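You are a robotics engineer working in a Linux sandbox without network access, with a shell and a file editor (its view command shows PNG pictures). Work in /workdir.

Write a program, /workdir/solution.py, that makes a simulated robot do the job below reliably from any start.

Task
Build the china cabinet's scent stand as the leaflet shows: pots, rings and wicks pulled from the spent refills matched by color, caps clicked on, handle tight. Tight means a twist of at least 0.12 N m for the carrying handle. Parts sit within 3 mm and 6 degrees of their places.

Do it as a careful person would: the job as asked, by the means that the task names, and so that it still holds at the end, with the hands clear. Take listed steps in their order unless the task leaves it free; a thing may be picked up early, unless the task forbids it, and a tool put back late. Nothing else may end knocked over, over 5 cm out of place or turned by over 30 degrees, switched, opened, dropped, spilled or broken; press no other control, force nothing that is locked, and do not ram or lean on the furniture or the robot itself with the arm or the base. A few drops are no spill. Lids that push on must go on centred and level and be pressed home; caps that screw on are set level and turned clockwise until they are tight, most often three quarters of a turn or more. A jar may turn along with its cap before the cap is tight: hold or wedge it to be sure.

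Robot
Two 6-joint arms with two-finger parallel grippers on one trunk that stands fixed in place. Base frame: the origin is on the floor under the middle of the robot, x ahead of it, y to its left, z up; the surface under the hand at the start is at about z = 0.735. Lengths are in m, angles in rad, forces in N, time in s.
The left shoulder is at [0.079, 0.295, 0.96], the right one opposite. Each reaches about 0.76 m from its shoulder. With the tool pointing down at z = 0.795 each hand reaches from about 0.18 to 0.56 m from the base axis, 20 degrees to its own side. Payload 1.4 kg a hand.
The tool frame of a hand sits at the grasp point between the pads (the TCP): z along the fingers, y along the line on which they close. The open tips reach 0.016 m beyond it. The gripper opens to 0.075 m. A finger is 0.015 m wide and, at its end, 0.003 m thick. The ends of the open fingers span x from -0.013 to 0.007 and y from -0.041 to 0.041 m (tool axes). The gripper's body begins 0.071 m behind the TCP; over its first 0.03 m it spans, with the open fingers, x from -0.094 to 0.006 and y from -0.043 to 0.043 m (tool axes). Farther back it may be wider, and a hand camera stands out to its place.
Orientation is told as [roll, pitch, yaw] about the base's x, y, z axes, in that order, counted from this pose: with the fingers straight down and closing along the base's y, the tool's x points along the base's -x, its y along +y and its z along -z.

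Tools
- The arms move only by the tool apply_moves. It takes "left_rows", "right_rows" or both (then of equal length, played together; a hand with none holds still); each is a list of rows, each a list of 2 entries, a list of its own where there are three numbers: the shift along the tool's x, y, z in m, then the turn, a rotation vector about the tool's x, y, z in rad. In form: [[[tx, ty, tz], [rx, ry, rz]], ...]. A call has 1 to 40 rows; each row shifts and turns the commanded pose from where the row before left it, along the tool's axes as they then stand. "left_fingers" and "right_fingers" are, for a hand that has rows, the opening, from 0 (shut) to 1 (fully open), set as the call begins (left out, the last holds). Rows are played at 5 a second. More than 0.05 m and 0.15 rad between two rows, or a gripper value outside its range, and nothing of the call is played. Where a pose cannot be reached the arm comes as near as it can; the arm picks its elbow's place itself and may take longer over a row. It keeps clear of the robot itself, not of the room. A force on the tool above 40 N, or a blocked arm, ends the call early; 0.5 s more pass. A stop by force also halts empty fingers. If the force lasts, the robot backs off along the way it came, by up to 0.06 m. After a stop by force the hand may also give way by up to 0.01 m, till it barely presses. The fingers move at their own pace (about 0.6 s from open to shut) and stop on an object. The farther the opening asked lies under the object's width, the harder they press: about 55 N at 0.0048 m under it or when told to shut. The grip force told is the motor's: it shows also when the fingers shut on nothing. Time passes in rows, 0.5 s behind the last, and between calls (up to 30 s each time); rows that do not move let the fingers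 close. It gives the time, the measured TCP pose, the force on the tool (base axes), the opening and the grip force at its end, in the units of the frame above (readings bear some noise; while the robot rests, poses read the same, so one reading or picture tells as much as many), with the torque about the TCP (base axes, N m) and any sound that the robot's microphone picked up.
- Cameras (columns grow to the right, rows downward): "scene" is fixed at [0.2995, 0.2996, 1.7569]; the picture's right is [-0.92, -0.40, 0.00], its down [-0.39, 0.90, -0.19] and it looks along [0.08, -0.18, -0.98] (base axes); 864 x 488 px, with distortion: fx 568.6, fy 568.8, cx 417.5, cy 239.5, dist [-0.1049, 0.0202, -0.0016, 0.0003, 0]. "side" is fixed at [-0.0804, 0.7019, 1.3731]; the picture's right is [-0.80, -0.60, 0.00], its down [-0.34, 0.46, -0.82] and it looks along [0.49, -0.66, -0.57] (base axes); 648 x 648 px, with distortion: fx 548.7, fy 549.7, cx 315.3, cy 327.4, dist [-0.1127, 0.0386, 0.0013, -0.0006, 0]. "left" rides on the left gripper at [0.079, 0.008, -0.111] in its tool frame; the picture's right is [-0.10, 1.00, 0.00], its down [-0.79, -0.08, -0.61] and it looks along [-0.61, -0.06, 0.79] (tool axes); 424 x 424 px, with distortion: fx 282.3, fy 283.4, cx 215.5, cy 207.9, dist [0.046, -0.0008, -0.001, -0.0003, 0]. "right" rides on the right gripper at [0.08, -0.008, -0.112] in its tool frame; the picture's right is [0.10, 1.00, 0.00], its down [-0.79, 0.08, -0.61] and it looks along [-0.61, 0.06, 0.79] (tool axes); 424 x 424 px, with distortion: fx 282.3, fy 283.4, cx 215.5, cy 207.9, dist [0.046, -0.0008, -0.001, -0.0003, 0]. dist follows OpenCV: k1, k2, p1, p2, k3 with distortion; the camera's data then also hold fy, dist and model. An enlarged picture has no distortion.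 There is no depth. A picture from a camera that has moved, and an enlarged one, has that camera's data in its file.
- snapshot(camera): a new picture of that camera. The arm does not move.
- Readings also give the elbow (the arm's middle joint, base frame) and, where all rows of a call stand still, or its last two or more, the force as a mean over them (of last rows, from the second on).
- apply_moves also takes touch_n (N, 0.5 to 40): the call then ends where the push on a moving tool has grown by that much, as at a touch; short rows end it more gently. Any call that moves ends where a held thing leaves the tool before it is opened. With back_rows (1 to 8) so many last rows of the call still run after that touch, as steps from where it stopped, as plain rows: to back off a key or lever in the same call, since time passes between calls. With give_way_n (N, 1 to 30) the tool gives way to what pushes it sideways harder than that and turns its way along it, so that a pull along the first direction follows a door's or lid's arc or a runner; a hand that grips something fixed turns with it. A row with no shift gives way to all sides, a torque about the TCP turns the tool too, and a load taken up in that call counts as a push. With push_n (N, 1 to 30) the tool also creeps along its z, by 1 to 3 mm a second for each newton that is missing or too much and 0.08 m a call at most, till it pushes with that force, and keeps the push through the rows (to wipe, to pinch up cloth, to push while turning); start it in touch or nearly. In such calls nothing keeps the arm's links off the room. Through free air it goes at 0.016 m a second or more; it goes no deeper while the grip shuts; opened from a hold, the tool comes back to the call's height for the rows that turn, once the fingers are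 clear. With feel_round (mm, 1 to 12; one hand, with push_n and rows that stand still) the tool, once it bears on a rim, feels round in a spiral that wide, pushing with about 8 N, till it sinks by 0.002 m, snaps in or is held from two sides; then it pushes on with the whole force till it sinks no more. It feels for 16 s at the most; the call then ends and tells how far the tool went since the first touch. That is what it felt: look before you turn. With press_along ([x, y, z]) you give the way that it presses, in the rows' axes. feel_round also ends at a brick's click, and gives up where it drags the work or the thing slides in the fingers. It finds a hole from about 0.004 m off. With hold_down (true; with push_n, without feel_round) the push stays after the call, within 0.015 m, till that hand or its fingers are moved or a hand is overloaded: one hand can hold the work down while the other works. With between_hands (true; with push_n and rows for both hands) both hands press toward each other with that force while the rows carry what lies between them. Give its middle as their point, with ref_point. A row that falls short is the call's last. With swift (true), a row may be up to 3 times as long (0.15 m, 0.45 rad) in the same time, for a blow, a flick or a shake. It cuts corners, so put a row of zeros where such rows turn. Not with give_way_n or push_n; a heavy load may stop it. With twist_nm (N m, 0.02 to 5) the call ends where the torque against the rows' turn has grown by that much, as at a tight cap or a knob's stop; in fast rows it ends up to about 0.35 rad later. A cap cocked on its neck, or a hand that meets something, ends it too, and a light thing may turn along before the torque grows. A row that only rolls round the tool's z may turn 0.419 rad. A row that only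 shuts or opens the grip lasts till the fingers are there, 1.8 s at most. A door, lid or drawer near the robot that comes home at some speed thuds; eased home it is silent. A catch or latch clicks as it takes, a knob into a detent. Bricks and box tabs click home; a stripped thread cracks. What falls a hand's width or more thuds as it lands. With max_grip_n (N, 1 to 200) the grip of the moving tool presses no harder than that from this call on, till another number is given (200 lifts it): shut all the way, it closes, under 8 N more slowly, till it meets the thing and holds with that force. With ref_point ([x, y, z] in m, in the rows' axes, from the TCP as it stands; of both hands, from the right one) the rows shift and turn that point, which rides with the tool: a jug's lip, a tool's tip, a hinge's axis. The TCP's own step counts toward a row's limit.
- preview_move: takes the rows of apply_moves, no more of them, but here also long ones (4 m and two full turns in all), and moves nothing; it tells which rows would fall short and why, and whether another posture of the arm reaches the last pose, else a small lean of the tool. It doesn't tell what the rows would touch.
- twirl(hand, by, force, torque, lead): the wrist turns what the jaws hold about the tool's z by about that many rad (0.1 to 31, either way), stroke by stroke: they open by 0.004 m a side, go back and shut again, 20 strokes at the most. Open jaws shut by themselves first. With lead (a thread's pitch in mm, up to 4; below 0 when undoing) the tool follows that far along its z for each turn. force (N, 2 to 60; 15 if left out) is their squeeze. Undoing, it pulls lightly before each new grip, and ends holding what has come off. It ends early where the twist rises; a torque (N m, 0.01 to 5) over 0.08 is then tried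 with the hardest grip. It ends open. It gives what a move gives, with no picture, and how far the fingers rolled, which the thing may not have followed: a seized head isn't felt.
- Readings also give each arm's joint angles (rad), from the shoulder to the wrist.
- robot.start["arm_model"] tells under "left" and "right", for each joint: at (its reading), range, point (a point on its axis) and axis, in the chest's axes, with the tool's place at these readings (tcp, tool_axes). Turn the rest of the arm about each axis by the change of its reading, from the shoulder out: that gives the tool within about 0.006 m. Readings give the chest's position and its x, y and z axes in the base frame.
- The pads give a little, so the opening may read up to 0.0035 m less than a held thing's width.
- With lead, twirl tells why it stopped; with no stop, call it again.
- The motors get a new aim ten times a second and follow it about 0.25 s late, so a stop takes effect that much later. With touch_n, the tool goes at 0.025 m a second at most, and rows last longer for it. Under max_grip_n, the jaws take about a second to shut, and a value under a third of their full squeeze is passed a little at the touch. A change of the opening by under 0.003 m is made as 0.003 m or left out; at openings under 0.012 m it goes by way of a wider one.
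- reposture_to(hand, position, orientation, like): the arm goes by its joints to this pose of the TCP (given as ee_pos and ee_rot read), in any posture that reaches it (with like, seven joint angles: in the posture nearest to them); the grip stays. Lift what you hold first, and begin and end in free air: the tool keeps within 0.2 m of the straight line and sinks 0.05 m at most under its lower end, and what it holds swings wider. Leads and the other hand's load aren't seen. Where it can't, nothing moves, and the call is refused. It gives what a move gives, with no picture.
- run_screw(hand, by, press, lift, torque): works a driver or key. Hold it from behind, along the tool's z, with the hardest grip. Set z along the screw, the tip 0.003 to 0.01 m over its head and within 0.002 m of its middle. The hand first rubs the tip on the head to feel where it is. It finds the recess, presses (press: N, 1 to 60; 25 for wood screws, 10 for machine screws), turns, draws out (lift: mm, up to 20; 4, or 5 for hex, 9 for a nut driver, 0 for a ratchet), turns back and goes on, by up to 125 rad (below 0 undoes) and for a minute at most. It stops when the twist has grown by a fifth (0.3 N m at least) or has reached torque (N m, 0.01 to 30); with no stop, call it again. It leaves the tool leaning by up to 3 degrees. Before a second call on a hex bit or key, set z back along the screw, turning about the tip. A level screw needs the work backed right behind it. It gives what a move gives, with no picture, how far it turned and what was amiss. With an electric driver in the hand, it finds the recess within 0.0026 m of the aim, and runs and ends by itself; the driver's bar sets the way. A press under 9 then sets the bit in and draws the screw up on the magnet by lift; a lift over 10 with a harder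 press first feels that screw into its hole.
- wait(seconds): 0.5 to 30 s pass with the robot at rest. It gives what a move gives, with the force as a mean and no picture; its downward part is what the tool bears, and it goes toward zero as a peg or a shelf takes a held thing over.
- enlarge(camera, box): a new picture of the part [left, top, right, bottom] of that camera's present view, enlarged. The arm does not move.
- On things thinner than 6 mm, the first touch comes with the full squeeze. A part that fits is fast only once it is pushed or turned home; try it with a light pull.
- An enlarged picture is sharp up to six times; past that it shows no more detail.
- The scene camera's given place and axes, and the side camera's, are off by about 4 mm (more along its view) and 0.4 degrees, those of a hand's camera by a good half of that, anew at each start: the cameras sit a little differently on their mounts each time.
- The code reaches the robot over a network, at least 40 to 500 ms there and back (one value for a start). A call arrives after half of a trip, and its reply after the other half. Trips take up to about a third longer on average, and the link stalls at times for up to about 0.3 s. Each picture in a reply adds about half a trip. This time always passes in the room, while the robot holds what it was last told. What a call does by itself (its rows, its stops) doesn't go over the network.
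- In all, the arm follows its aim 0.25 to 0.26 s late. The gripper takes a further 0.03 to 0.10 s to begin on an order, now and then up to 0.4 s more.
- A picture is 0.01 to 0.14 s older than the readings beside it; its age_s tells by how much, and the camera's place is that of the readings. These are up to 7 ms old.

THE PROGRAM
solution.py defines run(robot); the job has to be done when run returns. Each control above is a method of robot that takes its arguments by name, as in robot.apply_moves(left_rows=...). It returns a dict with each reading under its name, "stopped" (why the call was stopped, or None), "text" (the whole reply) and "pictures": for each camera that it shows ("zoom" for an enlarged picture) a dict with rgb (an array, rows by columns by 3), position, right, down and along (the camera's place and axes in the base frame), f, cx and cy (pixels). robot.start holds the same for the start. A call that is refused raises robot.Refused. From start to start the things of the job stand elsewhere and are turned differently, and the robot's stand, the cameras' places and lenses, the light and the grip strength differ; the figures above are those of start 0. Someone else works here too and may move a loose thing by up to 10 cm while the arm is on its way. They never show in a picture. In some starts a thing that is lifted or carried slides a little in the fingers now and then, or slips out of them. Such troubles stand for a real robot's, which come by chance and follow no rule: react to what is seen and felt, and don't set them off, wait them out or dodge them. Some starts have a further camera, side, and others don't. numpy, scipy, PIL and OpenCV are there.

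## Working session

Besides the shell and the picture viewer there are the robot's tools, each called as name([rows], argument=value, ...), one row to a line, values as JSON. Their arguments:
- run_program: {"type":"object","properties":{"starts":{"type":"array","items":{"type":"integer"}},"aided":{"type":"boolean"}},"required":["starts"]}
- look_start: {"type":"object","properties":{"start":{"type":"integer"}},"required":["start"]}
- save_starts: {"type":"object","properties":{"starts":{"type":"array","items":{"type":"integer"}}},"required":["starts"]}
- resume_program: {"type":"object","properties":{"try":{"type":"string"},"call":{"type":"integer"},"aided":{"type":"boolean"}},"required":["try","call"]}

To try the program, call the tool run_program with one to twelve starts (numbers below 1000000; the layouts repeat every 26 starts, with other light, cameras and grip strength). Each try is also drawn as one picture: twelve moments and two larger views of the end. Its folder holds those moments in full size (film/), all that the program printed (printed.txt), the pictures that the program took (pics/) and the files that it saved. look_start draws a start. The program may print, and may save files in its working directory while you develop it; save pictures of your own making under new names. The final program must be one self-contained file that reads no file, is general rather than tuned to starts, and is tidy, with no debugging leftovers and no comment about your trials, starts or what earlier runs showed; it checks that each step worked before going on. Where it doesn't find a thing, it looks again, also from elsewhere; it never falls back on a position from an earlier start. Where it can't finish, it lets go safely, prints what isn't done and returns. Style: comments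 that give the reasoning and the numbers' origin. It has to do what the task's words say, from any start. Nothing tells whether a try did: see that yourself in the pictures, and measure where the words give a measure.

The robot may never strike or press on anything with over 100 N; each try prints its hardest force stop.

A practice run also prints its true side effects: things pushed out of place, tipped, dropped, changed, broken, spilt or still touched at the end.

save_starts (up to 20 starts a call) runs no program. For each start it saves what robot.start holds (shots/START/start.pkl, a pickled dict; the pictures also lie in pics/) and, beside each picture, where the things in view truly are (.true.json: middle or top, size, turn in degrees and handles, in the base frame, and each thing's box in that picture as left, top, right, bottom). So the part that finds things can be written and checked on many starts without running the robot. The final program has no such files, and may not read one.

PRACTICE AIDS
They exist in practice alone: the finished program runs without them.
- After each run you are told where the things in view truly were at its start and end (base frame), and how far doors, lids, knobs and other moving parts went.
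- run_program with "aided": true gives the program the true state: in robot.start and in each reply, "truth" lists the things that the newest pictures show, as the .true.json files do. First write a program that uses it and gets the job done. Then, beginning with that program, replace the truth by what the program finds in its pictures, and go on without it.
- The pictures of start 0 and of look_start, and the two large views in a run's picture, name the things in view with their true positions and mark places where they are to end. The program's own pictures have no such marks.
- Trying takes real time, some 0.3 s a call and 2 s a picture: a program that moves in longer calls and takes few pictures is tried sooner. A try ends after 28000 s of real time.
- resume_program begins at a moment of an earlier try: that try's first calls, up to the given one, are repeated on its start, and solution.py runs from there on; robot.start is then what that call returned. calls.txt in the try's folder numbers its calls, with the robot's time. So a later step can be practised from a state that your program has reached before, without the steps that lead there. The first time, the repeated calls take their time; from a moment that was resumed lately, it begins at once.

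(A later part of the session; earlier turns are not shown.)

View /workdir/pics/m1.png

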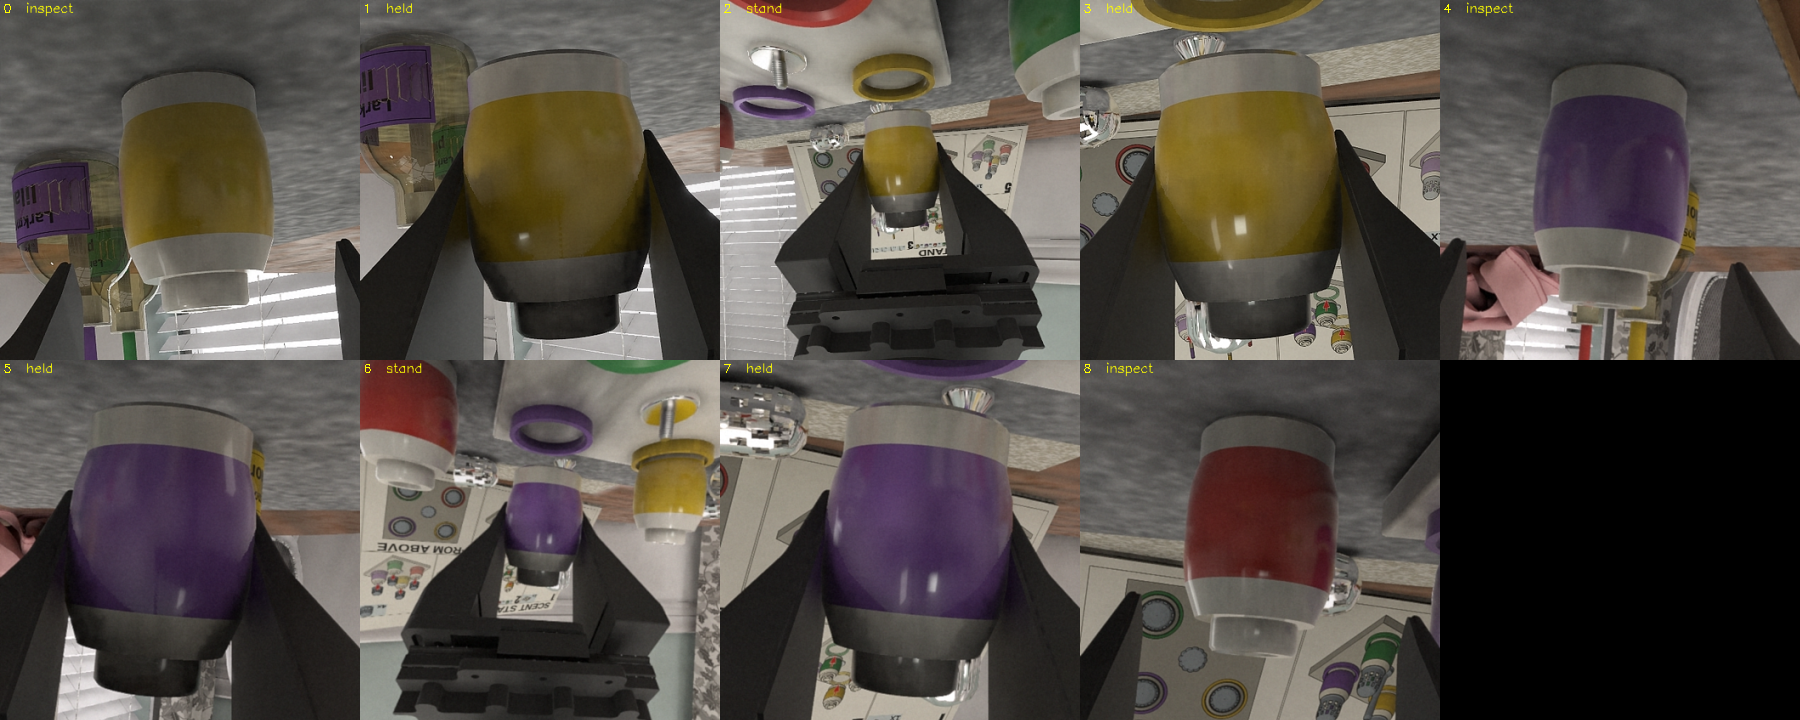

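```bash
cd /workdir && wc -l src/* dev/* && cat src/a_base.py
```

```text
   322 src/a_base.py
   115 src/b_models.py
   153 src/c_room.py
   216 src/d_arm.py
    39 src/e_sight.py
   354 src/f_job.py
    39 dev/aid.py
     3 dev/b.sh
    42 dev/base.py
   719 dev/cal.pkl
    25 dev/e1.py
     9 dev/e10.py
    39 dev/e2.py
    43 dev/e3.py
    25 dev/e4.py
    27 dev/e5.py
    30 dev/e6.py
    28 dev/e7.py
     7 dev/e8.py
    18 dev/e9.py
    57 dev/g1.py
    31 dev/g2.py
    49 dev/g3.py
    31 dev/kin.py
    14 dev/lay.py
    16 dev/mont.py
    40 dev/ov.py
    11 dev/p1.py
    10 dev/p2.py
    12 dev/p3.py
    16 dev/p4.py
     7 dev/p5.py
    11 dev/p6.py
    14 dev/p7.py
    10 dev/show.py
    61 dev/v2.py
    34 dev/vis.py
    48 dev/xb.py
  2725 total
import copy
from itertools import product

import cv2
import numpy as np
from scipy.spatial import ConvexHull
from scipy.spatial.distance import cdist
from scipy.spatial.transform import Rotation

# ------------------------------------------------------------------ geometry

EYE = np.eye(3)
UP = EYE[2]
ZERO = np.zeros(3)
MM = 0.001
DEG = np.pi / 180
FINGERS_DOWN = np.diag([-1.0, 1.0, -1.0])


def turn(vector):
    return cv2.Rodrigues(np.asarray(vector, float))[0]


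def turn_of(matrix):
    return Rotation.from_matrix(matrix).as_rotvec()


def norm(v):
    return np.linalg.norm(v, axis=-1)


def unit(v):
    v = np.asarray(v, float)
    return v / (norm(v)[..., None] + 1e-12)


def cross(a, b):
    a, b = np.asarray(a, float), np.asarray(b, float)
    return a.take((1, 2, 0), -1) * b.take((2, 0, 1), -1) - a.take((2, 0, 1), -1) * b.take((1, 2, 0), -1)


def flat(v):
    return np.array([v[0], v[1], 0.0])


def heading(angle):
    return np.array([np.cos(angle), np.sin(angle), 0.0])


def angle_between(a, b):
    return np.arctan2(norm(cross(a, b)), np.dot(a, b))


def swing(a, b):
    """The shortest rotation that takes direction a to direction b."""
    axis = cross(a, b)
    if norm(axis) < 1e-9:
        axis = cross(a, EYE[np.argmin(np.abs(a))])
    return turn(unit(axis) * angle_between(a, b))


class Pose:
    def __init__(self, p=ZERO, R=EYE):
        self.p, self.R = np.array(p, float), np.array(R, float)

    def __matmul__(self, other):
        return Pose(self.p + self.R @ other.p, self.R @ other.R)

    def __call__(self, points):
        return self.p + np.asarray(points, float) @ self.R.T

    def __add__(self, shift):
        return Pose(self.p + shift, self.R)

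    @property
    def z(self):
        return self.R[:, 2]

    def back(self, distance):
        return Pose(self.p - distance * self.z, self.R)

    def spun(self, angle):
        return Pose(self.p, self.R @ turn(UP * angle))

    def inv(self):
        return Pose(-self.p @ self.R, self.R.T)

    def moved(self, twist, pivot):
        """Turned about the pivot by twist[3:], then shifted by twist[:3]."""
        Q = turn(twist[3:])
        return Pose(pivot + Q @ (self.p - pivot) + twist[:3], Q @ self.R)

    def since(self, other):
        """The twist about its own origin that takes `other` here."""
        return np.r_[self.p - other.p, turn_of(self.R @ other.R.T)]


def hand_down(yaw, lean=0.0):
    """Tool axes, fingers down; the camera is behind as seen along `yaw`, and a
    positive lean points the fingers forward (camera low, housing high)."""
    return turn(UP * yaw) @ turn([0, -lean, 0]) @ FINGERS_DOWN


# ---------------------------------------------------------------- kinematics
# Link lengths are read off robot.start["arm_model"]. Joint order here: heading,
# shoulder, elbow, wrist pitch, wrist swing, roll; signs are the same for both arms.

SHOULDER_OUT, UPPER_ARM, FOREARM = 0.020, 0.264, float(np.hypot(0.245, 0.060))
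FOREARM_BEND = float(np.arctan2(0.060, 0.245))
WRIST, HAND, HAND_OFFSET = 0.074, 0.1664, 0.0439
# The joints' ranges, less a reserve; the elbow stays bent, as a straight arm is singular.
Q_LOW = np.array([-2.4, -1.2, 0.42, -1.47, -1.45, -2.0])
Q_HIGH = np.array([2.4, 2.0, 2.85, 1.47, 1.45, 2.0])
JOINT_SWEEP = np.array([0.5, 0.55, 0.4, 0.26, 0.18, 0.14])  # m that the hand may move per rad


def forward(base, q):
    """Tool pose, and a point and the axis of each joint."""
    out, side = heading(q[0]), heading(q[0] + np.pi / 2)

    def along(angle):
        return out * np.sin(angle) + UP * np.cos(angle)

    pitch = q[1] + q[2] + q[3]
    shoulder = base + SHOULDER_OUT * out
    elbow = shoulder + UPPER_ARM * along(q[1])
    wrist = elbow + FOREARM * along(q[1] + q[2] - FOREARM_BEND)
    hub = wrist + WRIST * along(pitch)
    x0 = along(pitch + np.pi / 2)
    z = np.cos(q[4]) * along(pitch) - np.sin(q[4]) * side
    x = np.cos(q[5]) * x0 + np.sin(q[5]) * cross(z, x0)
    tool = Pose(hub + HAND * z + HAND_OFFSET * x, np.stack([x, cross(z, x), z], 1))
    return tool, np.array([base, shoulder, elbow, wrist, hub, hub]), np.array([UP, side, side, side, x0, z])


def inverse(base, tool):
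    """Joint angles for a tool pose, whatever their ranges; None if it is too far."""
    x, z = tool.R[:, 0], tool.z
    hub = tool.p - HAND * z - HAND_OFFSET * x - base
    head = np.arctan2(hub[1], hub[0])
    out, side = heading(head), heading(head + np.pi / 2)
    pitch = np.arctan2(z @ out, z[2]) % (2 * np.pi)
    r, h = hub @ out - SHOULDER_OUT - WRIST * np.sin(pitch), hub[2] - WRIST * np.cos(pitch)
    cosine = (r * r + h * h - UPPER_ARM ** 2 - FOREARM ** 2) / (2 * UPPER_ARM * FOREARM)
    if abs(cosine) > 1:
        return None
    bend = np.arccos(cosine)
    shoulder = np.arctan2(r, h) - np.arctan2(FOREARM * np.sin(bend), UPPER_ARM + FOREARM * cosine)
    x0 = out * np.cos(pitch) - UP * np.sin(pitch)
    return np.array([head, shoulder, bend + FOREARM_BEND, pitch - shoulder - bend - FOREARM_BEND,
                     -np.arcsin(np.clip(z @ side, -1, 1)), np.arctan2(x @ cross(z, x0), x @ x0)])


def jacobian(base, q):
    tool, points, axes = forward(base, q)
    return np.vstack([cross(axes, tool.p - points).T, axes.T])


def awkwardness(q):
    """A posture's cost: near the joints' ends, or with the wrist twisted."""
    slack = np.minimum(q - Q_LOW, Q_HIGH - q)
    return 10 * (np.maximum(0.35 - slack, 0) ** 2).sum() + 0.12 * q[4] ** 2 + 0.08 * q[5] ** 2


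# ------------------------------------------------------------------ pictures


class View:
    """A picture with its camera."""

    def __init__(self, picture, pose=None):
        self.rgb = picture["rgb"]
        self.height, self.width = self.rgb.shape[:2]
        self.smooth = cv2.GaussianBlur(self.rgb.astype(np.float32), (0, 0), 0.7)
        u, _, vt = np.linalg.svd(np.stack([picture[k] for k in ("right", "down", "along")], 1))
        self.pose = pose or Pose(picture["position"], u @ vt)
        self.f = np.array([picture["f"], picture.get("fy", picture["f"])])
        self.centre = np.array([picture["cx"], picture["cy"]])
        self.dist = np.array(picture.get("dist", np.zeros(5)), float)

    def placed(self, pose):
        other = copy.copy(self)
        other.pose = pose
        return other

    def depth(self, points):
        return (np.asarray(points) - self.pose.p) @ self.pose.z

    def pixel(self, points):
        local = (np.asarray(points) - self.pose.p) @ self.pose.R
        xy = local[..., :2] / np.maximum(local[..., 2:], 0.005)
        r2 = np.minimum((xy * xy).sum(-1, keepdims=True), 1.5)
        k1, k2, p1, p2 = self.dist[:4]
        skew = np.array([p2, p1])
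        return self.centre + self.f * (xy * (1 + k1 * r2 + k2 * r2 * r2 + 2 * (xy @ skew)[..., None]) + r2 * skew)

    def inside(self, points, border=3):
        uv = self.pixel(points)
        limit = np.array([self.width, self.height]) - 1 - border
        return ((uv > border) & (uv < limit)).all(-1) & (self.depth(points) > 0.02)

    def ray(self, uv):
        K = np.array([[self.f[0], 0, self.centre[0]], [0, self.f[1], self.centre[1]], [0, 0, 1]])
        xy = cv2.undistortPoints(np.asarray(uv, float).reshape(1, 1, 2), K, self.dist)[0, 0]
        return unit(self.pose.R @ np.r_[xy, 1])

    def on_plane(self, uv, z):
        d = self.ray(uv)
        return self.pose.p + d * (z - self.pose.p[2]) / d[2]

    def sample(self, uv, image=None):
        uv = uv.astype(np.float32)
        return cv2.remap(self.smooth if image is None else image, uv[..., 0], uv[..., 1],
                         cv2.INTER_LINEAR, borderMode=cv2.BORDER_REPLICATE)

    def box_round(self, points, least=72):
        """A square box for enlarge that holds the points, within the picture."""
        uv = self.pixel(np.reshape(points, (-1, 3)))
        size = int(np.clip(np.ptp(uv, axis=0).max() + 2, least, min(self.width, self.height)))
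        corner = np.clip((uv.min(0) + uv.max(0) - size) / 2, 0, [self.width - size, self.height - size]).astype(int)
        return [int(v) for v in (*corner, *(corner + size))]


# --------------------------------------------------------------- edge fitting
# A model's edges are rows of 12: point, tangent, a direction across the edge, and
# the change of colour expected in that direction (zeros: any change).

BRIGHTER = np.ones(3) / 3
ANY = ZERO
# Hues as the cameras show them; only the direction away from grey is used.
HUES = {name: unit(np.array(rgb, float) - np.mean(rgb)) for name, rgb in
        {"red": (170, 45, 40), "yellow": (195, 160, 40), "green": (50, 125, 60), "purple": (120, 75, 160)}.items()}


def edge_rows(points, tangents, across, change):
    return np.hstack([np.broadcast_to(a, np.shape(points)) for a in (points, tangents, across, change)])


def posed_edges(edges, pose):
    return np.hstack([pose(edges[:, :3]), edges[:, 3:6] @ pose.R.T, edges[:, 6:9] @ pose.R.T, edges[:, 9:]])


def spokes(n):
    a = np.linspace(0, 2 * np.pi, n, endpoint=False)
    return np.stack([np.cos(a), np.sin(a), 0 * a], 1)


def edge_normals(view, edges):
    points = edges[:, :3]
    uv = view.pixel(points)
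    normal = unit(view.pixel(points + 1e-4 * edges[:, 3:6]) - uv)[:, ::-1] * [1, -1]
    outward = ((view.pixel(points + 1e-4 * edges[:, 6:9]) - uv) * normal).sum(1)
    return uv, normal * np.where(outward < 0, -1, 1)[:, None]


def seek_edges(view, edges, reach):
    """How far along its normal each edge lies in the picture, and whether it was found."""
    uv, normal = edge_normals(view, edges)
    steps = np.arange(-reach - 1, reach + 1.01, 0.5)
    line = uv[:, None] + normal[:, None] * steps[None, :, None]
    along = (normal[:, ::-1] * [-1, 1])[:, None]
    profile = (view.sample(line - along) + view.sample(line) + view.sample(line + along)) / 3
    slope, steps, change = profile[:, 2:] - profile[:, :-2], steps[1:-1], edges[:, None, 9:]
    # Edges of any polarity are capped, so that a glint does not outbid a nearer, faint outline.
    strength = np.where(change.any(2), (slope * change).sum(2), norm(slope) / np.sqrt(3))
    peak = np.zeros(strength.shape, bool)
    peak[:, 1:-1] = (strength[:, 1:-1] >= strength[:, :-2]) & (strength[:, 1:-1] >= strength[:, 2:])
    merit = np.where(change.any(2), strength, np.sqrt(np.abs(strength))) * peak * np.exp(-0.5 * (steps / reach) ** 2)
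    k, i = np.clip(merit.argmax(1), 1, len(steps) - 2), np.arange(len(uv))
    a, b, c = strength[i, k - 1], strength[i, k], strength[i, k + 1]
    offset = steps[k] + 0.25 * np.clip((a - c) / np.minimum(a - 2 * b + c, -1e-6), -2, 2)
    return uv, normal, offset, peak[i, k] & (b > 2.0)  # 2 grey levels a pixel is above the grain


class Fit:
    """Fits a rigid model to one or more views.

    model(eye) gives the edges that face an eye (in the model's frame); shown(view, points)
    tells which points nothing else hides. `spread` is the prior's covariance, or its six
    deviations, for a twist about `pivot`; `reaches` are the search ranges in pixels.
    """

    def __init__(self, views, model, pose, spread, reaches, pivot=None, shown=None, start=None):
        views = views if isinstance(views, list) else [views]
        pivot = pose.p if pivot is None else pivot
        spread = np.asarray(spread, float)
        prior = np.linalg.inv(np.diag(spread ** 2) if spread.ndim == 1 else spread)
        twist = np.zeros(6) if start is None else np.array(start, float)
        self.information, self.hits, self.count = np.zeros((6, 6)), 0, 0
        for reach in reaches:
            now = pose.moved(twist, pivot)
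            blocks = [self.linearise(v, model, now, pivot + twist[:3], reach, shown) for v in views]
            J, miss = np.vstack([b[0] for b in blocks]), np.concatenate([b[1] for b in blocks])
            step = np.zeros(6)
            for scale in (reach, reach / 2, reach / 4, reach / 4):
                weight = 1 / (1 + ((miss - J @ step) / max(scale, 0.6)) ** 2) ** 2
                self.information = (J.T * weight) @ J
                step = np.linalg.solve(self.information + prior, (J.T * weight) @ miss - prior @ twist)
            twist = np.r_[twist[:3] + step[:3], turn_of(turn(step[3:]) @ turn(twist[3:]))]
            self.hits, self.count = int((np.abs(miss - J @ step) < 0.9).sum()), sum(b[2] for b in blocks)
        self.twist, self.pose = twist, pose.moved(twist, pivot)
        self.covariance = np.linalg.inv(self.information + prior)
        self.share = self.hits / max(self.count, 12)

    @staticmethod
    def linearise(view, model, pose, pivot, reach, shown):
        edges = posed_edges(model(pose.inv()(view.pose.p)), pose)
        edges = edges[view.inside(edges[:, :3])]
        if shown and len(edges):
            edges = edges[shown(view, edges[:, :3])]
        if not len(edges):
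            return np.zeros((0, 6)), np.zeros(0), 0
        uv, normal, offset, found = seek_edges(view, edges, reach)
        points = edges[:, :3]
        G = np.stack([((view.pixel(points + 1e-5 * e) - uv) * normal).sum(1) * 1e5 for e in EYE], 1)
        return np.hstack([G, cross(points - pivot, G)])[found], offset[found], len(edges)


def spreads(shift, rotation):
    return np.r_[np.broadcast_to(shift, 3), np.broadcast_to(rotation, 3)]
```

```bash
cd /workdir && cat src/b_models.py src/c_room.py
```

```text
# --------------------------------------------------------------------- models
# Sizes were measured from enlarged pictures of the parts. Heights are in the base frame.

TABLE_Z, MAT_Z, PLATE_Z = 0.735, 0.743, 0.759
PLATE_HALF, RING_OUT, RING_TOP = 0.0745, 0.043, 0.0072
MAT_HALF = np.array([0.16, 0.40])
# The leaflet: origin mid-way along its lower edge, leaning back along x.
LEAFLET_HALF, LEAFLET_RISE = 0.2125, np.array([0.140, 0, 0.268])
LEAFLET_SKIN = np.array([share * LEAFLET_RISE + [0, y, 0] for share in np.linspace(0, 1, 31) ** 1.3
                         for y in np.linspace(-LEAFLET_HALF, LEAFLET_HALF, 43)])
RING_CORNERS = {"red": (-1, 1), "yellow": (1, 1), "green": (-1, -1), "purple": (1, -1)}


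def stand_edges(eye, corners=RING_CORNERS):
    """Rings (outer wall, chamfer, inner wall) and the plate's far edges; origin on the plate."""
    out, e = [], spokes(40)
    for colour, corner in corners.items():
        for radius, z, sign, low, high in ((0.0245, RING_TOP, -1, -99, -0.05), (0.0245, 0, -1, 0.05, 99),
                                           (0.0198, 0, 1, -99, -0.05), (0.0214, RING_TOP, 1, 1.0, 99),
                                           (0.0198, 0.0053, 1, 0.05, 0.7)):
            points = np.r_[corner, 0] * RING_OUT + radius * e + z * UP
            facing = ((eye - points) * e).sum(1) / max(eye[2] - z, 0.005)
            out.append(edge_rows(points, cross(UP, e), e, sign * HUES[colour])[(facing > low) & (facing < high)])
    for e in spokes(4):
        if eye @ e < PLATE_HALF:
            along = cross(UP, e)
            out.append(edge_rows(PLATE_HALF * e + np.linspace(-0.068, 0.068, 30)[:, None] * along, along, e, -BRIGHTER))
    return np.vstack(out)


def finger_edges(eye):
    """Outline of the fully open fingers as the hand's camera sees it (tool frame, mm)."""
    inner = np.array([(-8.9, 37.6, 12), (-14.6, 37.3, 4), (-20.4, 37.3, -4), (-26.2, 37.45, -12)]) * MM
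    outer = np.array([(6, 40.55, 12), (6, 41.6, 6), (6, 42.65, 0), (6, 47.3, -18), (6, 49.85, -24),
                      (6, 52.35, -30), (6, 54.9, -36), (6, 57.4, -42)]) * MM
    tip = np.array([(5.5, y, 15.4) for y in (38.3, 38.5, 38.7)]) * MM
    out = []
    for side in (-1, 1):
        for points, across in ((inner, -side * EYE[1]), (outer, side * EYE[1]), (tip, UP)):
            points = points * [1, side, 1]
            out.append(edge_rows(points, unit(np.gradient(points, axis=0)), across, BRIGHTER))
    return np.vstack(out)


class Solid:
    """A turned part: (radius, height) in mm from its foot up, and its visible circles as
    (radius, height, direction of its surface's normal in degrees above level)."""

    def __init__(self, profile, circles=()):
        self.r, self.z = np.array(profile, float).T * MM
        self.circles = [(r * MM, z * MM, a * DEG) for r, z, a in circles]
        self.height, self.radius = self.z[-1], self.r.max()
        # Points on its skin, about 5 mm apart, for when it is an obstacle.
        levels = np.linspace(0, self.height, int(self.height / 0.005) + 2)
        rings = [*zip(np.interp(levels, self.z, self.r), levels), (self.r[0] / 2, 0), (self.r[-1] / 2, self.height)]
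        self.skin = np.vstack([r * spokes(int(r * 1200) + 3) + z * UP for r, z in rings])

    def distance(self, points):
        z = points[:, 2]
        return np.hypot(np.maximum(norm(points[:, :2]) - np.interp(z, self.z, self.r), 0), z - np.clip(z, 0, self.height))

    def holds(self, points, margin=0.0):
        z = points[..., 2]
        return ((norm(points[..., :2]) < np.interp(z, self.z, self.r) + margin)
                & (z > self.z[0] - margin) & (z < self.height + margin))

    def hides(self, eye, points, margin=0.0, gap=0.0):
        """Which points the part hides from the eye (all in its own frame)."""
        ray = eye - points
        length, middle = norm(ray), UP * (self.z[0] + self.height) / 2
        nearest = ((middle - points) * ray).sum(1) / length
        size = np.hypot(self.radius, self.height - middle[2]) + margin
        ahead = np.clip(nearest[:, None] + size * np.linspace(-1, 1, 48), gap, length[:, None])
        return self.holds(points[:, None] + unit(ray)[:, None] * ahead[..., None], margin).any(1)

    def outline(self, eye, spacing=2 * MM):
        """The two grazing lines of each conical stretch."""
        out, far, toward = [], max(norm(eye[:2]), 1e-6), np.arctan2(eye[1], eye[0])
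        for r0, z0, r1, z1 in zip(self.r, self.z, self.r[1:], self.z[1:]):
            length = np.hypot(r1 - r0, z1 - z0)
            slope = (r1 - r0) / max(z1 - z0, 1e-6)
            cosine = (r0 + slope * (eye[2] - z0)) / far
            if abs(cosine) < 1 and length > 0.6 * spacing:
                n = int(round(length / spacing))
                share = (np.arange(n)[:, None] + 0.5) / n
                for e in (heading(toward + np.arccos(cosine)), heading(toward - np.arccos(cosine))):
                    a, b = r0 * e + z0 * UP, r1 * e + z1 * UP
                    out.append(edge_rows(a + share * (b - a), unit(b - a), e - slope * UP, ANY))
        return out

    def edges(self, eye):
        out = self.outline(eye)
        for r, z, tilt in self.circles:
            e = spokes(max(12, int(r * 2000)))
            points = r * e + z * UP
            facing = (unit(eye - points) * (e * np.cos(tilt) + UP * np.sin(tilt))).sum(1) > 0.1
            out.append(edge_rows(points, cross(UP, e), e, ANY)[facing])
        edges = np.vstack(out + [np.zeros((0, 12))])
        return edges[~self.hides(eye, edges[:, :3], -0.25 * MM, 1.5 * MM)]


POT = Solid([(19, 0), (19, 8), (20.2, 12), (21.3, 17), (21.6, 27), (21.4, 36), (20.5, 42.2), (17.1, 51.3),
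             (12.45, 51.31), (12.45, 60.3)],
            [(19, 0, 0), (19, 8.1, 0), (20.5, 42.2, 0), (17.1, 51.3, 60), (12.45, 51.3, 40), (12.45, 60.3, 90),
             (7.5, 60.3, 90)])
FLASK = [(18.5, 0), (20.7, 3), (20.7, 30), (19.3, 36), (16, 41), (12, 45), (9.6, 49), (9.6, 61)]
BOTTLE = Solid(FLASK, [(9.6, 61, 90)])
REFILL = Solid(FLASK + [(3.5, 61.01), (3.5, 85)], [(9.6, 61, 90), (3.5, 85, 90)])
WICK = Solid([(3.5, 0), (3.5, 80)], [(3.5, 80, 90), (3.5, 0, 0)])
STUD = Solid([(11.5, 0), (11.5, 2), (2.5, 2.01), (2.5, 15)])
CAP = Solid([(16.5, 0), (16.5, 2), (15.7, 4), (15.7, 24), (14.8, 31), (12, 37), (7, 41), (1, 42)], [(16.5, 0, -30)])
HANDLE = Solid([(11, 0), (11, 2.5), (8.5, 8), (7, 13), (5.5, 25), (4.2, 45), (5, 60), (5.9, 86), (4, 92.5), (6.5, 98),
                (13, 104), (14.3, 108), (14.3, 120), (12, 125), (6.5, 129), (1, 130)], [(11, 0, 0)])


# ------------------------------------------------------------------ clearances
# The room is a cloud of surface points; a hand is a few convex pieces.

BEVELS = unit([d for d in np.ndindex(3, 3, 3) if d != (1, 1, 1)] - np.ones(3))


class Convex:
    def __init__(self, corners):
        self.corners = np.array(corners, float) * MM
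        facets = np.unique(ConvexHull(self.corners).equations[:, :3].round(3), axis=0)
        self.normals = np.vstack([unit(facets), BEVELS])
        self.extent = (self.corners @ self.normals.T).max(0)
        # Points on its skin, about 1 cm apart, for when it is the obstacle.
        grid = np.stack(np.meshgrid(*[np.linspace(a, b, int((b - a) / 0.01) + 2) for a, b in
                                      zip(self.corners.min(0), self.corners.max(0))]), -1).reshape(-1, 3)
        self.skin = np.vstack([self.corners, grid[np.abs(self.distance(grid) + 0.002) < 0.005]])

    def distance(self, points):
        """Never more than the true distance; negative inside."""
        return (points @ self.normals.T - self.extent).max(-1)

    def hides(self, eye, points, margin):
        """Which lines from the eye to the points pass through it."""
        slope, room = (points - eye) @ self.normals.T + 1e-12, self.extent + margin - self.normals @ eye
        cut = room / slope
        return np.where(slope < 0, cut, 0).max(1) < np.minimum(np.where(slope > 0, cut, 1).min(1), 1)


def block(xs, ys, zs):
    return [(x, y, z) for x in xs for y in ys for z in zs]


def drum(x, radius, zs):
    return [(x + radius * e[0], radius * e[1], z) for e in spokes(8) for z in zs]


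# Tool frame, mm. A finger's y counts outward from its pad.
FINGER = [Convex(block((-6, 6.5), (0, 3.5), [16]) + block((-26, 6.5), (0, 8), [-12])),
          Convex(block((-26, 6.5), (0, 8), [-12]) + block((-50, 6.5), (0, 20), [-42])),
          Convex(block((-50, 6.5), (0, 20), [-42]) + block((-88, 6.5), (0, 27), (-58, -71)))]
HOUSING = [Convex(block((-94, 6.5), (-46, 46), (-68, -88))),
           Convex(drum(-44, 33, (-88, -198)) + block([-90], (-20, 20), (-88, -112))),
           Convex(block((-15, 80), (-12, 12), (-119, -132))),
           Convex(block((73, 101), (-20, 20), (-105, -136)))]


FINGER_CORNERS = np.unique(np.vstack([c.corners for c in FINGER]), axis=0)
HOUSING_CORNERS = np.vstack([c.corners for c in HOUSING])
LINK_RADIUS = 0.042
DECK = Convex(block((-150, 165), (-435, 435), (700, 828)))  # the robot's own, triangulated in two cameras


def whole_hand(finger, housing, opening):
    finger = finger + [0, opening / 2, 0]
    return np.vstack([finger, finger * [1, -1, 1], housing])


def link_points(base, q):
    """Points along the upper arm, the forearm, the wrist and the wrist's motor."""
    _, points, axes = forward(base, q)
    knots = np.vstack([points[1:5], points[4] - 0.065 * axes[4]])
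    return np.vstack([np.linspace(a, b, n) for a, b, n in zip(knots, knots[1:], (8, 8, 3, 3))])


class Thing:
    """A part; its frame has its origin at the foot and z along its axis."""

    def __init__(self, solid, pose, colour=None):
        self.solid, self.pose, self.colour = solid, pose, colour

    @property
    def middle(self):
        return self.pose(UP * self.solid.height / 2)

    @property
    def upright(self):
        return self.pose.z[2] > 0.9


class Room:
    def __init__(self):
        self.stand = self.mat = self.leaflet = None
        self.loose, self.built = [], []  # things on the table, and on the stand

    @property
    def things(self):
        return self.loose + self.built

    def ring(self, colour):
        return self.stand @ Pose(np.r_[RING_CORNERS[colour], 0] * RING_OUT)

    def ground(self, points, margin=0.0):
        """Height of the table, the mat or the rings under the points."""
        def over(pose, half):
            return (np.abs(pose.inv()(points)[..., :2]) < half + margin).all(-1)

        return np.where(over(self.stand, PLATE_HALF), PLATE_Z + RING_TOP,
                        np.where(over(self.mat, MAT_HALF), MAT_Z, TABLE_Z))


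class Space:
    """What one arm has to keep clear of."""

    FAR = 0.03  # gaps are not told apart beyond this

    def __init__(self, room, arm, without=(), other=True):
        self.room, self.arm = room, arm
        cloud = [t.pose(t.solid.skin) for t in room.things if t not in without]
        cloud += [room.stand(STUD.skin)] + ([room.leaflet(LEAFLET_SKIN)] if room.leaflet else [])
        self.cloud = np.vstack(cloud + ([arm.other.skin()] if other else []))

    def gap(self, q, tool, opening, load=None):
        """The least distance from the arm, and from a load (solid, pose in the tool), to anything."""
        local = tool.inv()(self.cloud)
        near = local[(np.abs(local - [0, 0, -0.09]) < [0.135, opening / 2 + 0.075, 0.135]).all(1)]
        folded = np.c_[near[:, 0], np.abs(near[:, 1]) - opening / 2, near[:, 2]]
        corners = tool(whole_hand(FINGER_CORNERS, HOUSING_CORNERS, opening))
        links = link_points(self.arm.base, q)[5:]
        high = self.cloud[self.cloud[:, 2] > links[:, 2].min() - LINK_RADIUS - self.FAR]
        gaps = [c.distance(folded) for c in FINGER] + [c.distance(near) for c in HOUSING]
        gaps += [corners[:, 2] - self.room.ground(corners, 0.005), DECK.distance(corners),
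                 cdist(links, high) - LINK_RADIUS, links[:, 2] - PLATE_Z - LINK_RADIUS]
        if load:
            solid, held = load
            skin = (tool @ held)(solid.skin[::3])
            gaps += [solid.distance(held.inv()(local)), skin[:, 2] - self.room.ground(skin, 0.005), DECK.distance(skin)]
        return min(g.min(initial=self.FAR) for g in gaps)

    def route(self, start, goal, opening, load):
        """A clear way between two postures, as joint angles close together: the straight one,
        else one that swings up or in at either end. None if there is none."""
        def gap(q):
            return self.gap(q, self.arm.true_at(q), opening, load)

        ends = [min(gap(q) - MM, 0.02) for q in (start, goal)]
        chance = np.random.default_rng(0)
        for trial in range(150):
            size = min(0.12 * trial, 0.45)
            detour = size * (np.array([0, -0.9, 0.3, 0.2, 0, 0])
                             + chance.normal(size=(2, 6)) * min(trial / 12, 1) * [0.5, 0.5, 0.8, 0.8, 0.4, 0.4])
            knots = np.clip([start, start + detour[0], goal + detour[1], goal], Q_LOW, Q_HIGH)
            knots[0] = start
            for _ in range(2):  # cut the corners, as the arm will
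                inner = np.stack([0.8 * knots[:-1] + 0.2 * knots[1:], 0.2 * knots[:-1] + 0.8 * knots[1:]], 1)
                knots = np.vstack([start, inner.reshape(-1, 6), goal])
            travelled = np.r_[0, np.cumsum(np.abs(np.diff(knots, axis=0)) @ JOINT_SWEEP + 1e-9)]
            at = np.linspace(0, travelled[-1], int(travelled[-1] / 0.02) + 2)
            way = np.stack([np.interp(at, travelled, column) for column in knots.T], 1)
            # The gap asked for grows from what the ends have to 2 cm.
            wanted = np.minimum(np.minimum(ends[0] + 0.12 * at, ends[1] + 0.12 * at[::-1]), 0.02 if trial < 80 else 0.01)
            if all(gap(way[i]) >= wanted[i] for i in chance.permutation(len(way))):
                return way
        return None
```

```bash
cd /workdir && cat src/d_arm.py src/e_sight.py
```

```text
# ------------------------------------------------------------------- the arms

FULL_OPENING = 0.075
# What the readings miss, as 16 numbers: six joint offsets, the sag of four joints (rad per
# N m of their load), a shift of the whole arm, and a turn of the camera on its mount.
ERROR_MEAN = np.r_[np.zeros(6), 0.0005, 0.003, 0.002, 0.0005, np.zeros(6)]
ERROR_SPREAD = np.r_[np.array([1, 1, 1.2, 2.5, 2.5, 3]) * DEG, 0.0007, 0.0012, 0.002, 0.0015,
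                     [8 * MM] * 3, [0.25 * DEG] * 3]
UNEXPLAINED = np.diag(spreads(0.7 * MM, 0.15 * DEG) ** 2)  # what that model leaves over
LINK_WEIGHTS = np.array([15, 10, 5, 4, 7.0])  # N; rough ones do, the sag figures take up their scale
STIFFNESS = np.array([80, 80, 80, 10, 10, 10.0])


class Trouble(Exception):
    """A step did not go as planned."""


class Arm:
    """One arm: its readings, where it truly is, and its moves. Poses are true ones unless
    they are called `read` or `aim` (the commanded pose)."""

    def __init__(self, robot, name):
        self.robot, self.name, self.other = robot, name, None
        self.side = 1 if name == "left" else -1
        self.base = np.array(robot.start["arm_model"][name]["point"][0]) * [1, 1, 0] + robot.start["chest position"]
        self.errors, self.covariance = ERROR_MEAN.copy(), np.diag(ERROR_SPREAD ** 2)
        self.local = np.zeros(6)  # what the last picture showed beyond those errors
        self.thing = self.held = None  # what it holds, and that thing's pose in the tool
        self.take(robot.start)
        self.aim, self.adrift = self.read, False
        self.wide = View(robot.start["pictures"][name])
        self.mount = self.read.inv() @ self.wide.pose

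    def take(self, reply):
        name, sign = self.name, -self.side
        self.read = Pose(reply[name + "_ee_pos"],
                         Rotation.from_euler("xyz", reply[name + "_ee_rot"]).as_matrix() @ FINGERS_DOWN)
        j = reply[name + "_joint angles"]
        self.q = np.array([sign * j[0], j[1], j[3], j[4], sign * (j[5] - np.pi / 2), sign * j[6]])
        self.force = np.array(reply[name + "_wrist_force"])
        self.torque = np.array(reply[name + "_ft_torque"])
        self.width, self.reply = reply[name + "_width"], reply

    def call(self, control, **arguments):
        try:
            reply = getattr(self.robot, control)(**arguments)
        except self.robot.Refused as refusal:
            raise Trouble(f"{control} was refused: {refusal}")
        self.take(reply)
        self.other.take(reply)
        return reply

    # ---- where the hand truly is

    def loads(self, q):
        """The torque of the arm's weight on each joint."""
        tool, points, axes = forward(self.base, q)
        centres = np.vstack([(points[1:4] + points[2:5]) / 2, points[4], points[4] + 0.07 * tool.z])
        beyond = np.triu(np.ones((4, 5))) * LINK_WEIGHTS
        moments = beyond @ centres - beyond.sum(1)[:, None] * points[1:5]
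        return (cross(moments, -UP) * axes[1:5]).sum(1)

    def joint_errors(self, q):
        return self.errors[:6] + np.r_[0, self.errors[6:10] * self.loads(q), 0]

    def true_at(self, q):
        return forward(self.base + self.errors[10:13], q + self.joint_errors(q))[0]

    @property
    def modelled(self):
        return self.read.moved(self.true_at(self.q).since(forward(self.base, self.q)[0]), self.read.p)

    @property
    def pose(self):
        pose = self.modelled
        return pose.moved(self.local, pose.p)

    @property
    def camera(self):
        """The camera in the tool frame."""
        return Pose(R=turn(self.errors[13:])) @ self.mount

    @property
    def load(self):
        return self.thing and (self.thing.solid, self.held)

    def joints_for(self, target, reserve=0.0):
        """Joint readings at which the hand truly is at the target, or None."""
        q = inverse(self.base + self.errors[10:13], target)
        if q is None or (q < Q_LOW - 0.2).any() or (q > Q_HIGH + 0.2).any():
            return None
        q = q - self.joint_errors(q)
        return q if (q >= Q_LOW + reserve).all() and (q <= Q_HIGH - reserve).all() else None

    def skin(self, tool=None, opening=None):
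        """Points on the arm and its load, as it stands or with the tool elsewhere."""
        q, tool = (self.q, self.pose) if tool is None else (self.joints_for(tool), tool)
        hand = whole_hand(*(np.vstack([c.skin for c in part]) for part in (FINGER, HOUSING)), opening or self.width)
        links = (link_points(self.base, q)[:, None] + LINK_RADIUS * BEVELS).reshape(-1, 3)
        return np.vstack([tool(hand), links] + ([(tool @ self.held)(self.thing.solid.skin)] if self.thing else []))

    def look(self, points=None, least=72):
        """A picture of the hand's camera, enlarged round the points if there are any."""
        pose = self.pose @ self.camera
        if points is None:
            return View(self.robot.snapshot(camera=self.name)["pictures"][self.name], pose)
        box = self.wide.placed(pose).box_round(points, least)
        return View(self.robot.enlarge(camera=self.name, box=box)["pictures"]["zoom"], pose)

    def hides(self, view, points, margin=MM):
        """Which points this hand hides in a view."""
        to_tool = self.pose.inv()
        eye, points = to_tool(view.pose.p), to_tool(points)
        hidden = [c.hides(eye, points, margin) for c in HOUSING[:2]]
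        for side in (-1, 1):
            mirror, pad = np.array([1, side, 1]), np.array([0, self.width / 2, 0])
            hidden += [c.hides(eye * mirror - pad, points * mirror - pad, margin) for c in FINGER]
        return np.any(hidden, 0)

    def find_fingers(self, views):
        """Corrects the camera's place on the hand. In the mean of several pictures the room
        blurs away and the open fingers stay sharp."""
        mean = self.wide.placed(self.mount)
        mean.smooth = np.mean([v.smooth for v in views], 0)
        fit = Fit(mean, finger_edges, Pose(), spreads(6 * MM, 0.23 * DEG), (12, 8, 5, 3, 2))
        if fit.share > 0.6:
            self.mount = self.mount + -fit.twist[:3]
        return fit.share > 0.6

    def locate(self, view, model, pose, shown=None, start=None):
        """Finds the hand from a picture of a model whose pose is known, learns from that,
        and returns the view with its camera put right (None if the model wasn't seen)."""
        tool, joints = self.modelled, jacobian(self.base, self.q)
        J = np.hstack([joints, joints[:, 1:5] * self.loads(self.q), np.eye(6)[:, :3], np.vstack([0 * EYE, tool.R])])
        view = view.placed(tool @ self.camera)
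        prior = J @ self.covariance @ J.T + UNEXPLAINED
        blur = np.sqrt(np.trace(prior[3:, 3:])) * view.f[0]
        reaches = (12, 8, 5, 3, 2, 2) if blur > 4 else (6, 4, 3, 2)
        fit = Fit(view, model, pose, prior, reaches, tool.p, shown, start and start(view, tool.p))
        if fit.hits < 30 or fit.share < 0.4:
            return None
        # The model seeming to move one way is the hand having moved the other way.
        true = pose @ fit.pose.inv() @ tool
        gain = self.covariance @ J.T @ np.linalg.inv(prior)
        self.errors = self.errors + gain @ true.since(tool)
        self.covariance = self.covariance - gain @ (prior - fit.covariance) @ gain.T
        camera = true @ tool.inv() @ view.pose
        self.local = (camera @ self.camera.inv()).since(self.modelled)
        return view.placed(camera)

    # ---- moves

    def play(self, aims, opening=None, **options):
        """Plays commanded poses as rows; returns the last reply's text."""
        if opening is not None:
            options[self.name + "_fingers"] = float(np.clip(opening / FULL_OPENING, 0, 1))
        for first in range(0, len(aims), 40):
            poses = [self.aim] + aims[first:first + 40]
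            steps = [a.inv() @ b for a, b in zip(poses, poses[1:])]
            rows = [[step.p.tolist(), turn_of(step.R).tolist()] for step in steps]
            reply = self.call("apply_moves", **{self.name + "_rows": rows}, **options)
            self.aim = poses[-1]
            if reply["stopped"] or "out of reach" in reply["text"]:
                self.aim, self.adrift = self.read, True
                raise Trouble(f"the {self.name} arm stopped: {reply['stopped'] or 'out of reach'}")
        return reply["text"]

    def line(self, aim, step=0.02):
        """Commanded poses from the present one straight to `aim`, eased at both ends."""
        twist = aim.since(self.aim)
        n = int(np.ceil(max(norm(twist[:3]) / step, norm(twist[3:]) / min(8 * step, 0.09), 1e-6)))
        shares = (1 - np.cos(np.pi * np.arange(1, n + 1) / n)) / 2
        return [self.aim.moved(twist * s, self.aim.p) for s in shares]

    def follow(self, way, pace=1.0):
        """Runs along joint angles at up to 0.2 m/s and 0.65 rad/s."""
        poses = [forward(self.base, q)[0] for q in way]
        steps = np.array([b.since(a) for a, b in zip(poses, poses[1:])])
        rows = np.r_[0, np.cumsum(np.maximum(norm(steps[:, :3]) / 0.04, norm(steps[:, 3:]) / 0.13) / pace + 1e-9)]
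        n = int(rows[-1]) + 4
        speeds = np.minimum(np.minimum(np.arange(n) + 1, n - np.arange(n)), 4.0)
        at = np.cumsum(speeds) / speeds.sum() * rows[-1]
        way = np.stack([np.interp(at, rows, column) for column in np.transpose(way)], 1)
        # The command stands a little off the readings; that offset fades along the way.
        offset = self.aim.since(poses[0])
        aims = [forward(self.base, q)[0] for q in way]
        self.play([aim.moved(offset * (1 - (i + 1) / n), aim.p) for i, aim in enumerate(aims)])
        self.local = np.zeros(6)

    def go(self, target, step=0.02, **options):
        return self.play(self.line(self.aim.moved(target.since(self.pose), self.aim.p), step), **options)

    def shift(self, vector, step=0.02, **options):
        return self.play(self.line(self.aim + vector, step), **options)

    def settle(self, target, within=0.6 * MM, point=ZERO, tries=6):
        """In free air: nudges the command until a point of the tool is at its target.
        Friction leaves about 1 mm after each move, so this may take a few."""
        for _ in range(tries):
            now = self.pose
            miss, twist = target(point) - now(point), target.since(now)[3:]
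            if norm(miss * [1, 1, 0.4]) < within and norm(twist) < 0.8 * DEG:
                break
            self.play(self.line(self.aim.moved(np.r_[0.75 * miss, 0.7 * twist], self.aim(point)), 0.004))

    def grip(self, opening, **options):
        return self.play([self.aim], opening, **options)

    def straining(self, rest, force, point):
        """The command under which the soft joints, kept at `rest`, push a point of the tool
        with just this force. Merely aiming deeper would also push sideways and twist."""
        torques = jacobian(self.base, self.q).T @ np.r_[force, cross(self.read.R @ point, force)]
        strained = forward(self.base, self.q + torques / STIFFNESS)[0]
        return rest.moved(strained.since(forward(self.base, self.q)[0]), rest.p)


def ring_shift(view, stand, pivot, span=40):
    """First guess for a hand not yet calibrated: the turn about the camera that best lays
    the rings of the model on their colours. 40 px are 8 degrees."""
    steps = np.arange(-span, span + 1, 2.0)
    shifts = np.stack(np.meshgrid(steps, steps), -1).reshape(-1, 2)
    blurred, score = cv2.GaussianBlur(view.smooth, (0, 0), 2.5), 0
    for colour, corner in RING_CORNERS.items():
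        hue = np.clip(blurred @ HUES[colour].astype(np.float32), 0, 40)
        for radius, sign in ((0.022, 1), (0.010, -1)):
            uv = view.pixel(stand(np.r_[corner, 0] * RING_OUT + radius * spokes(16) + 0.005 * UP))
            score = score + sign * view.sample(uv[None] + shifts[:, None], hue).sum(1)
    rotation = cross(unit(stand.p - view.pose.p), view.ray(view.pixel(stand.p) + shifts[np.argmax(score)]))
    return np.r_[cross(rotation, pivot - view.pose.p), rotation]


class Eyes:
    def __init__(self, robot, room, arms):
        self.robot, self.room, self.arms = robot, room, arms

    def unhidden(self, arm, but=None):
        """A test for Fit: which points neither the hand nor any other part hides."""
        parts = [(t.solid, t.pose) for t in self.room.things if t is not but]
        parts += [(a.thing.solid, a.pose @ a.held) for a in self.arms if a.thing and a.thing is not but]

        def shown(view, points):
            hidden = arm.hides(view, points)
            for solid, pose in parts:
                hidden |= solid.hides(pose.inv()(view.pose.p), pose.inv()(points), MM)
            return ~hidden

        return shown

    def sight_stand(self, arm):
        view = arm.locate(arm.look(), stand_edges, self.room.stand, self.unhidden(arm))
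        print("stand", view is not None, arm.local * 1e3)
        keep("stand", view)
        return view
```

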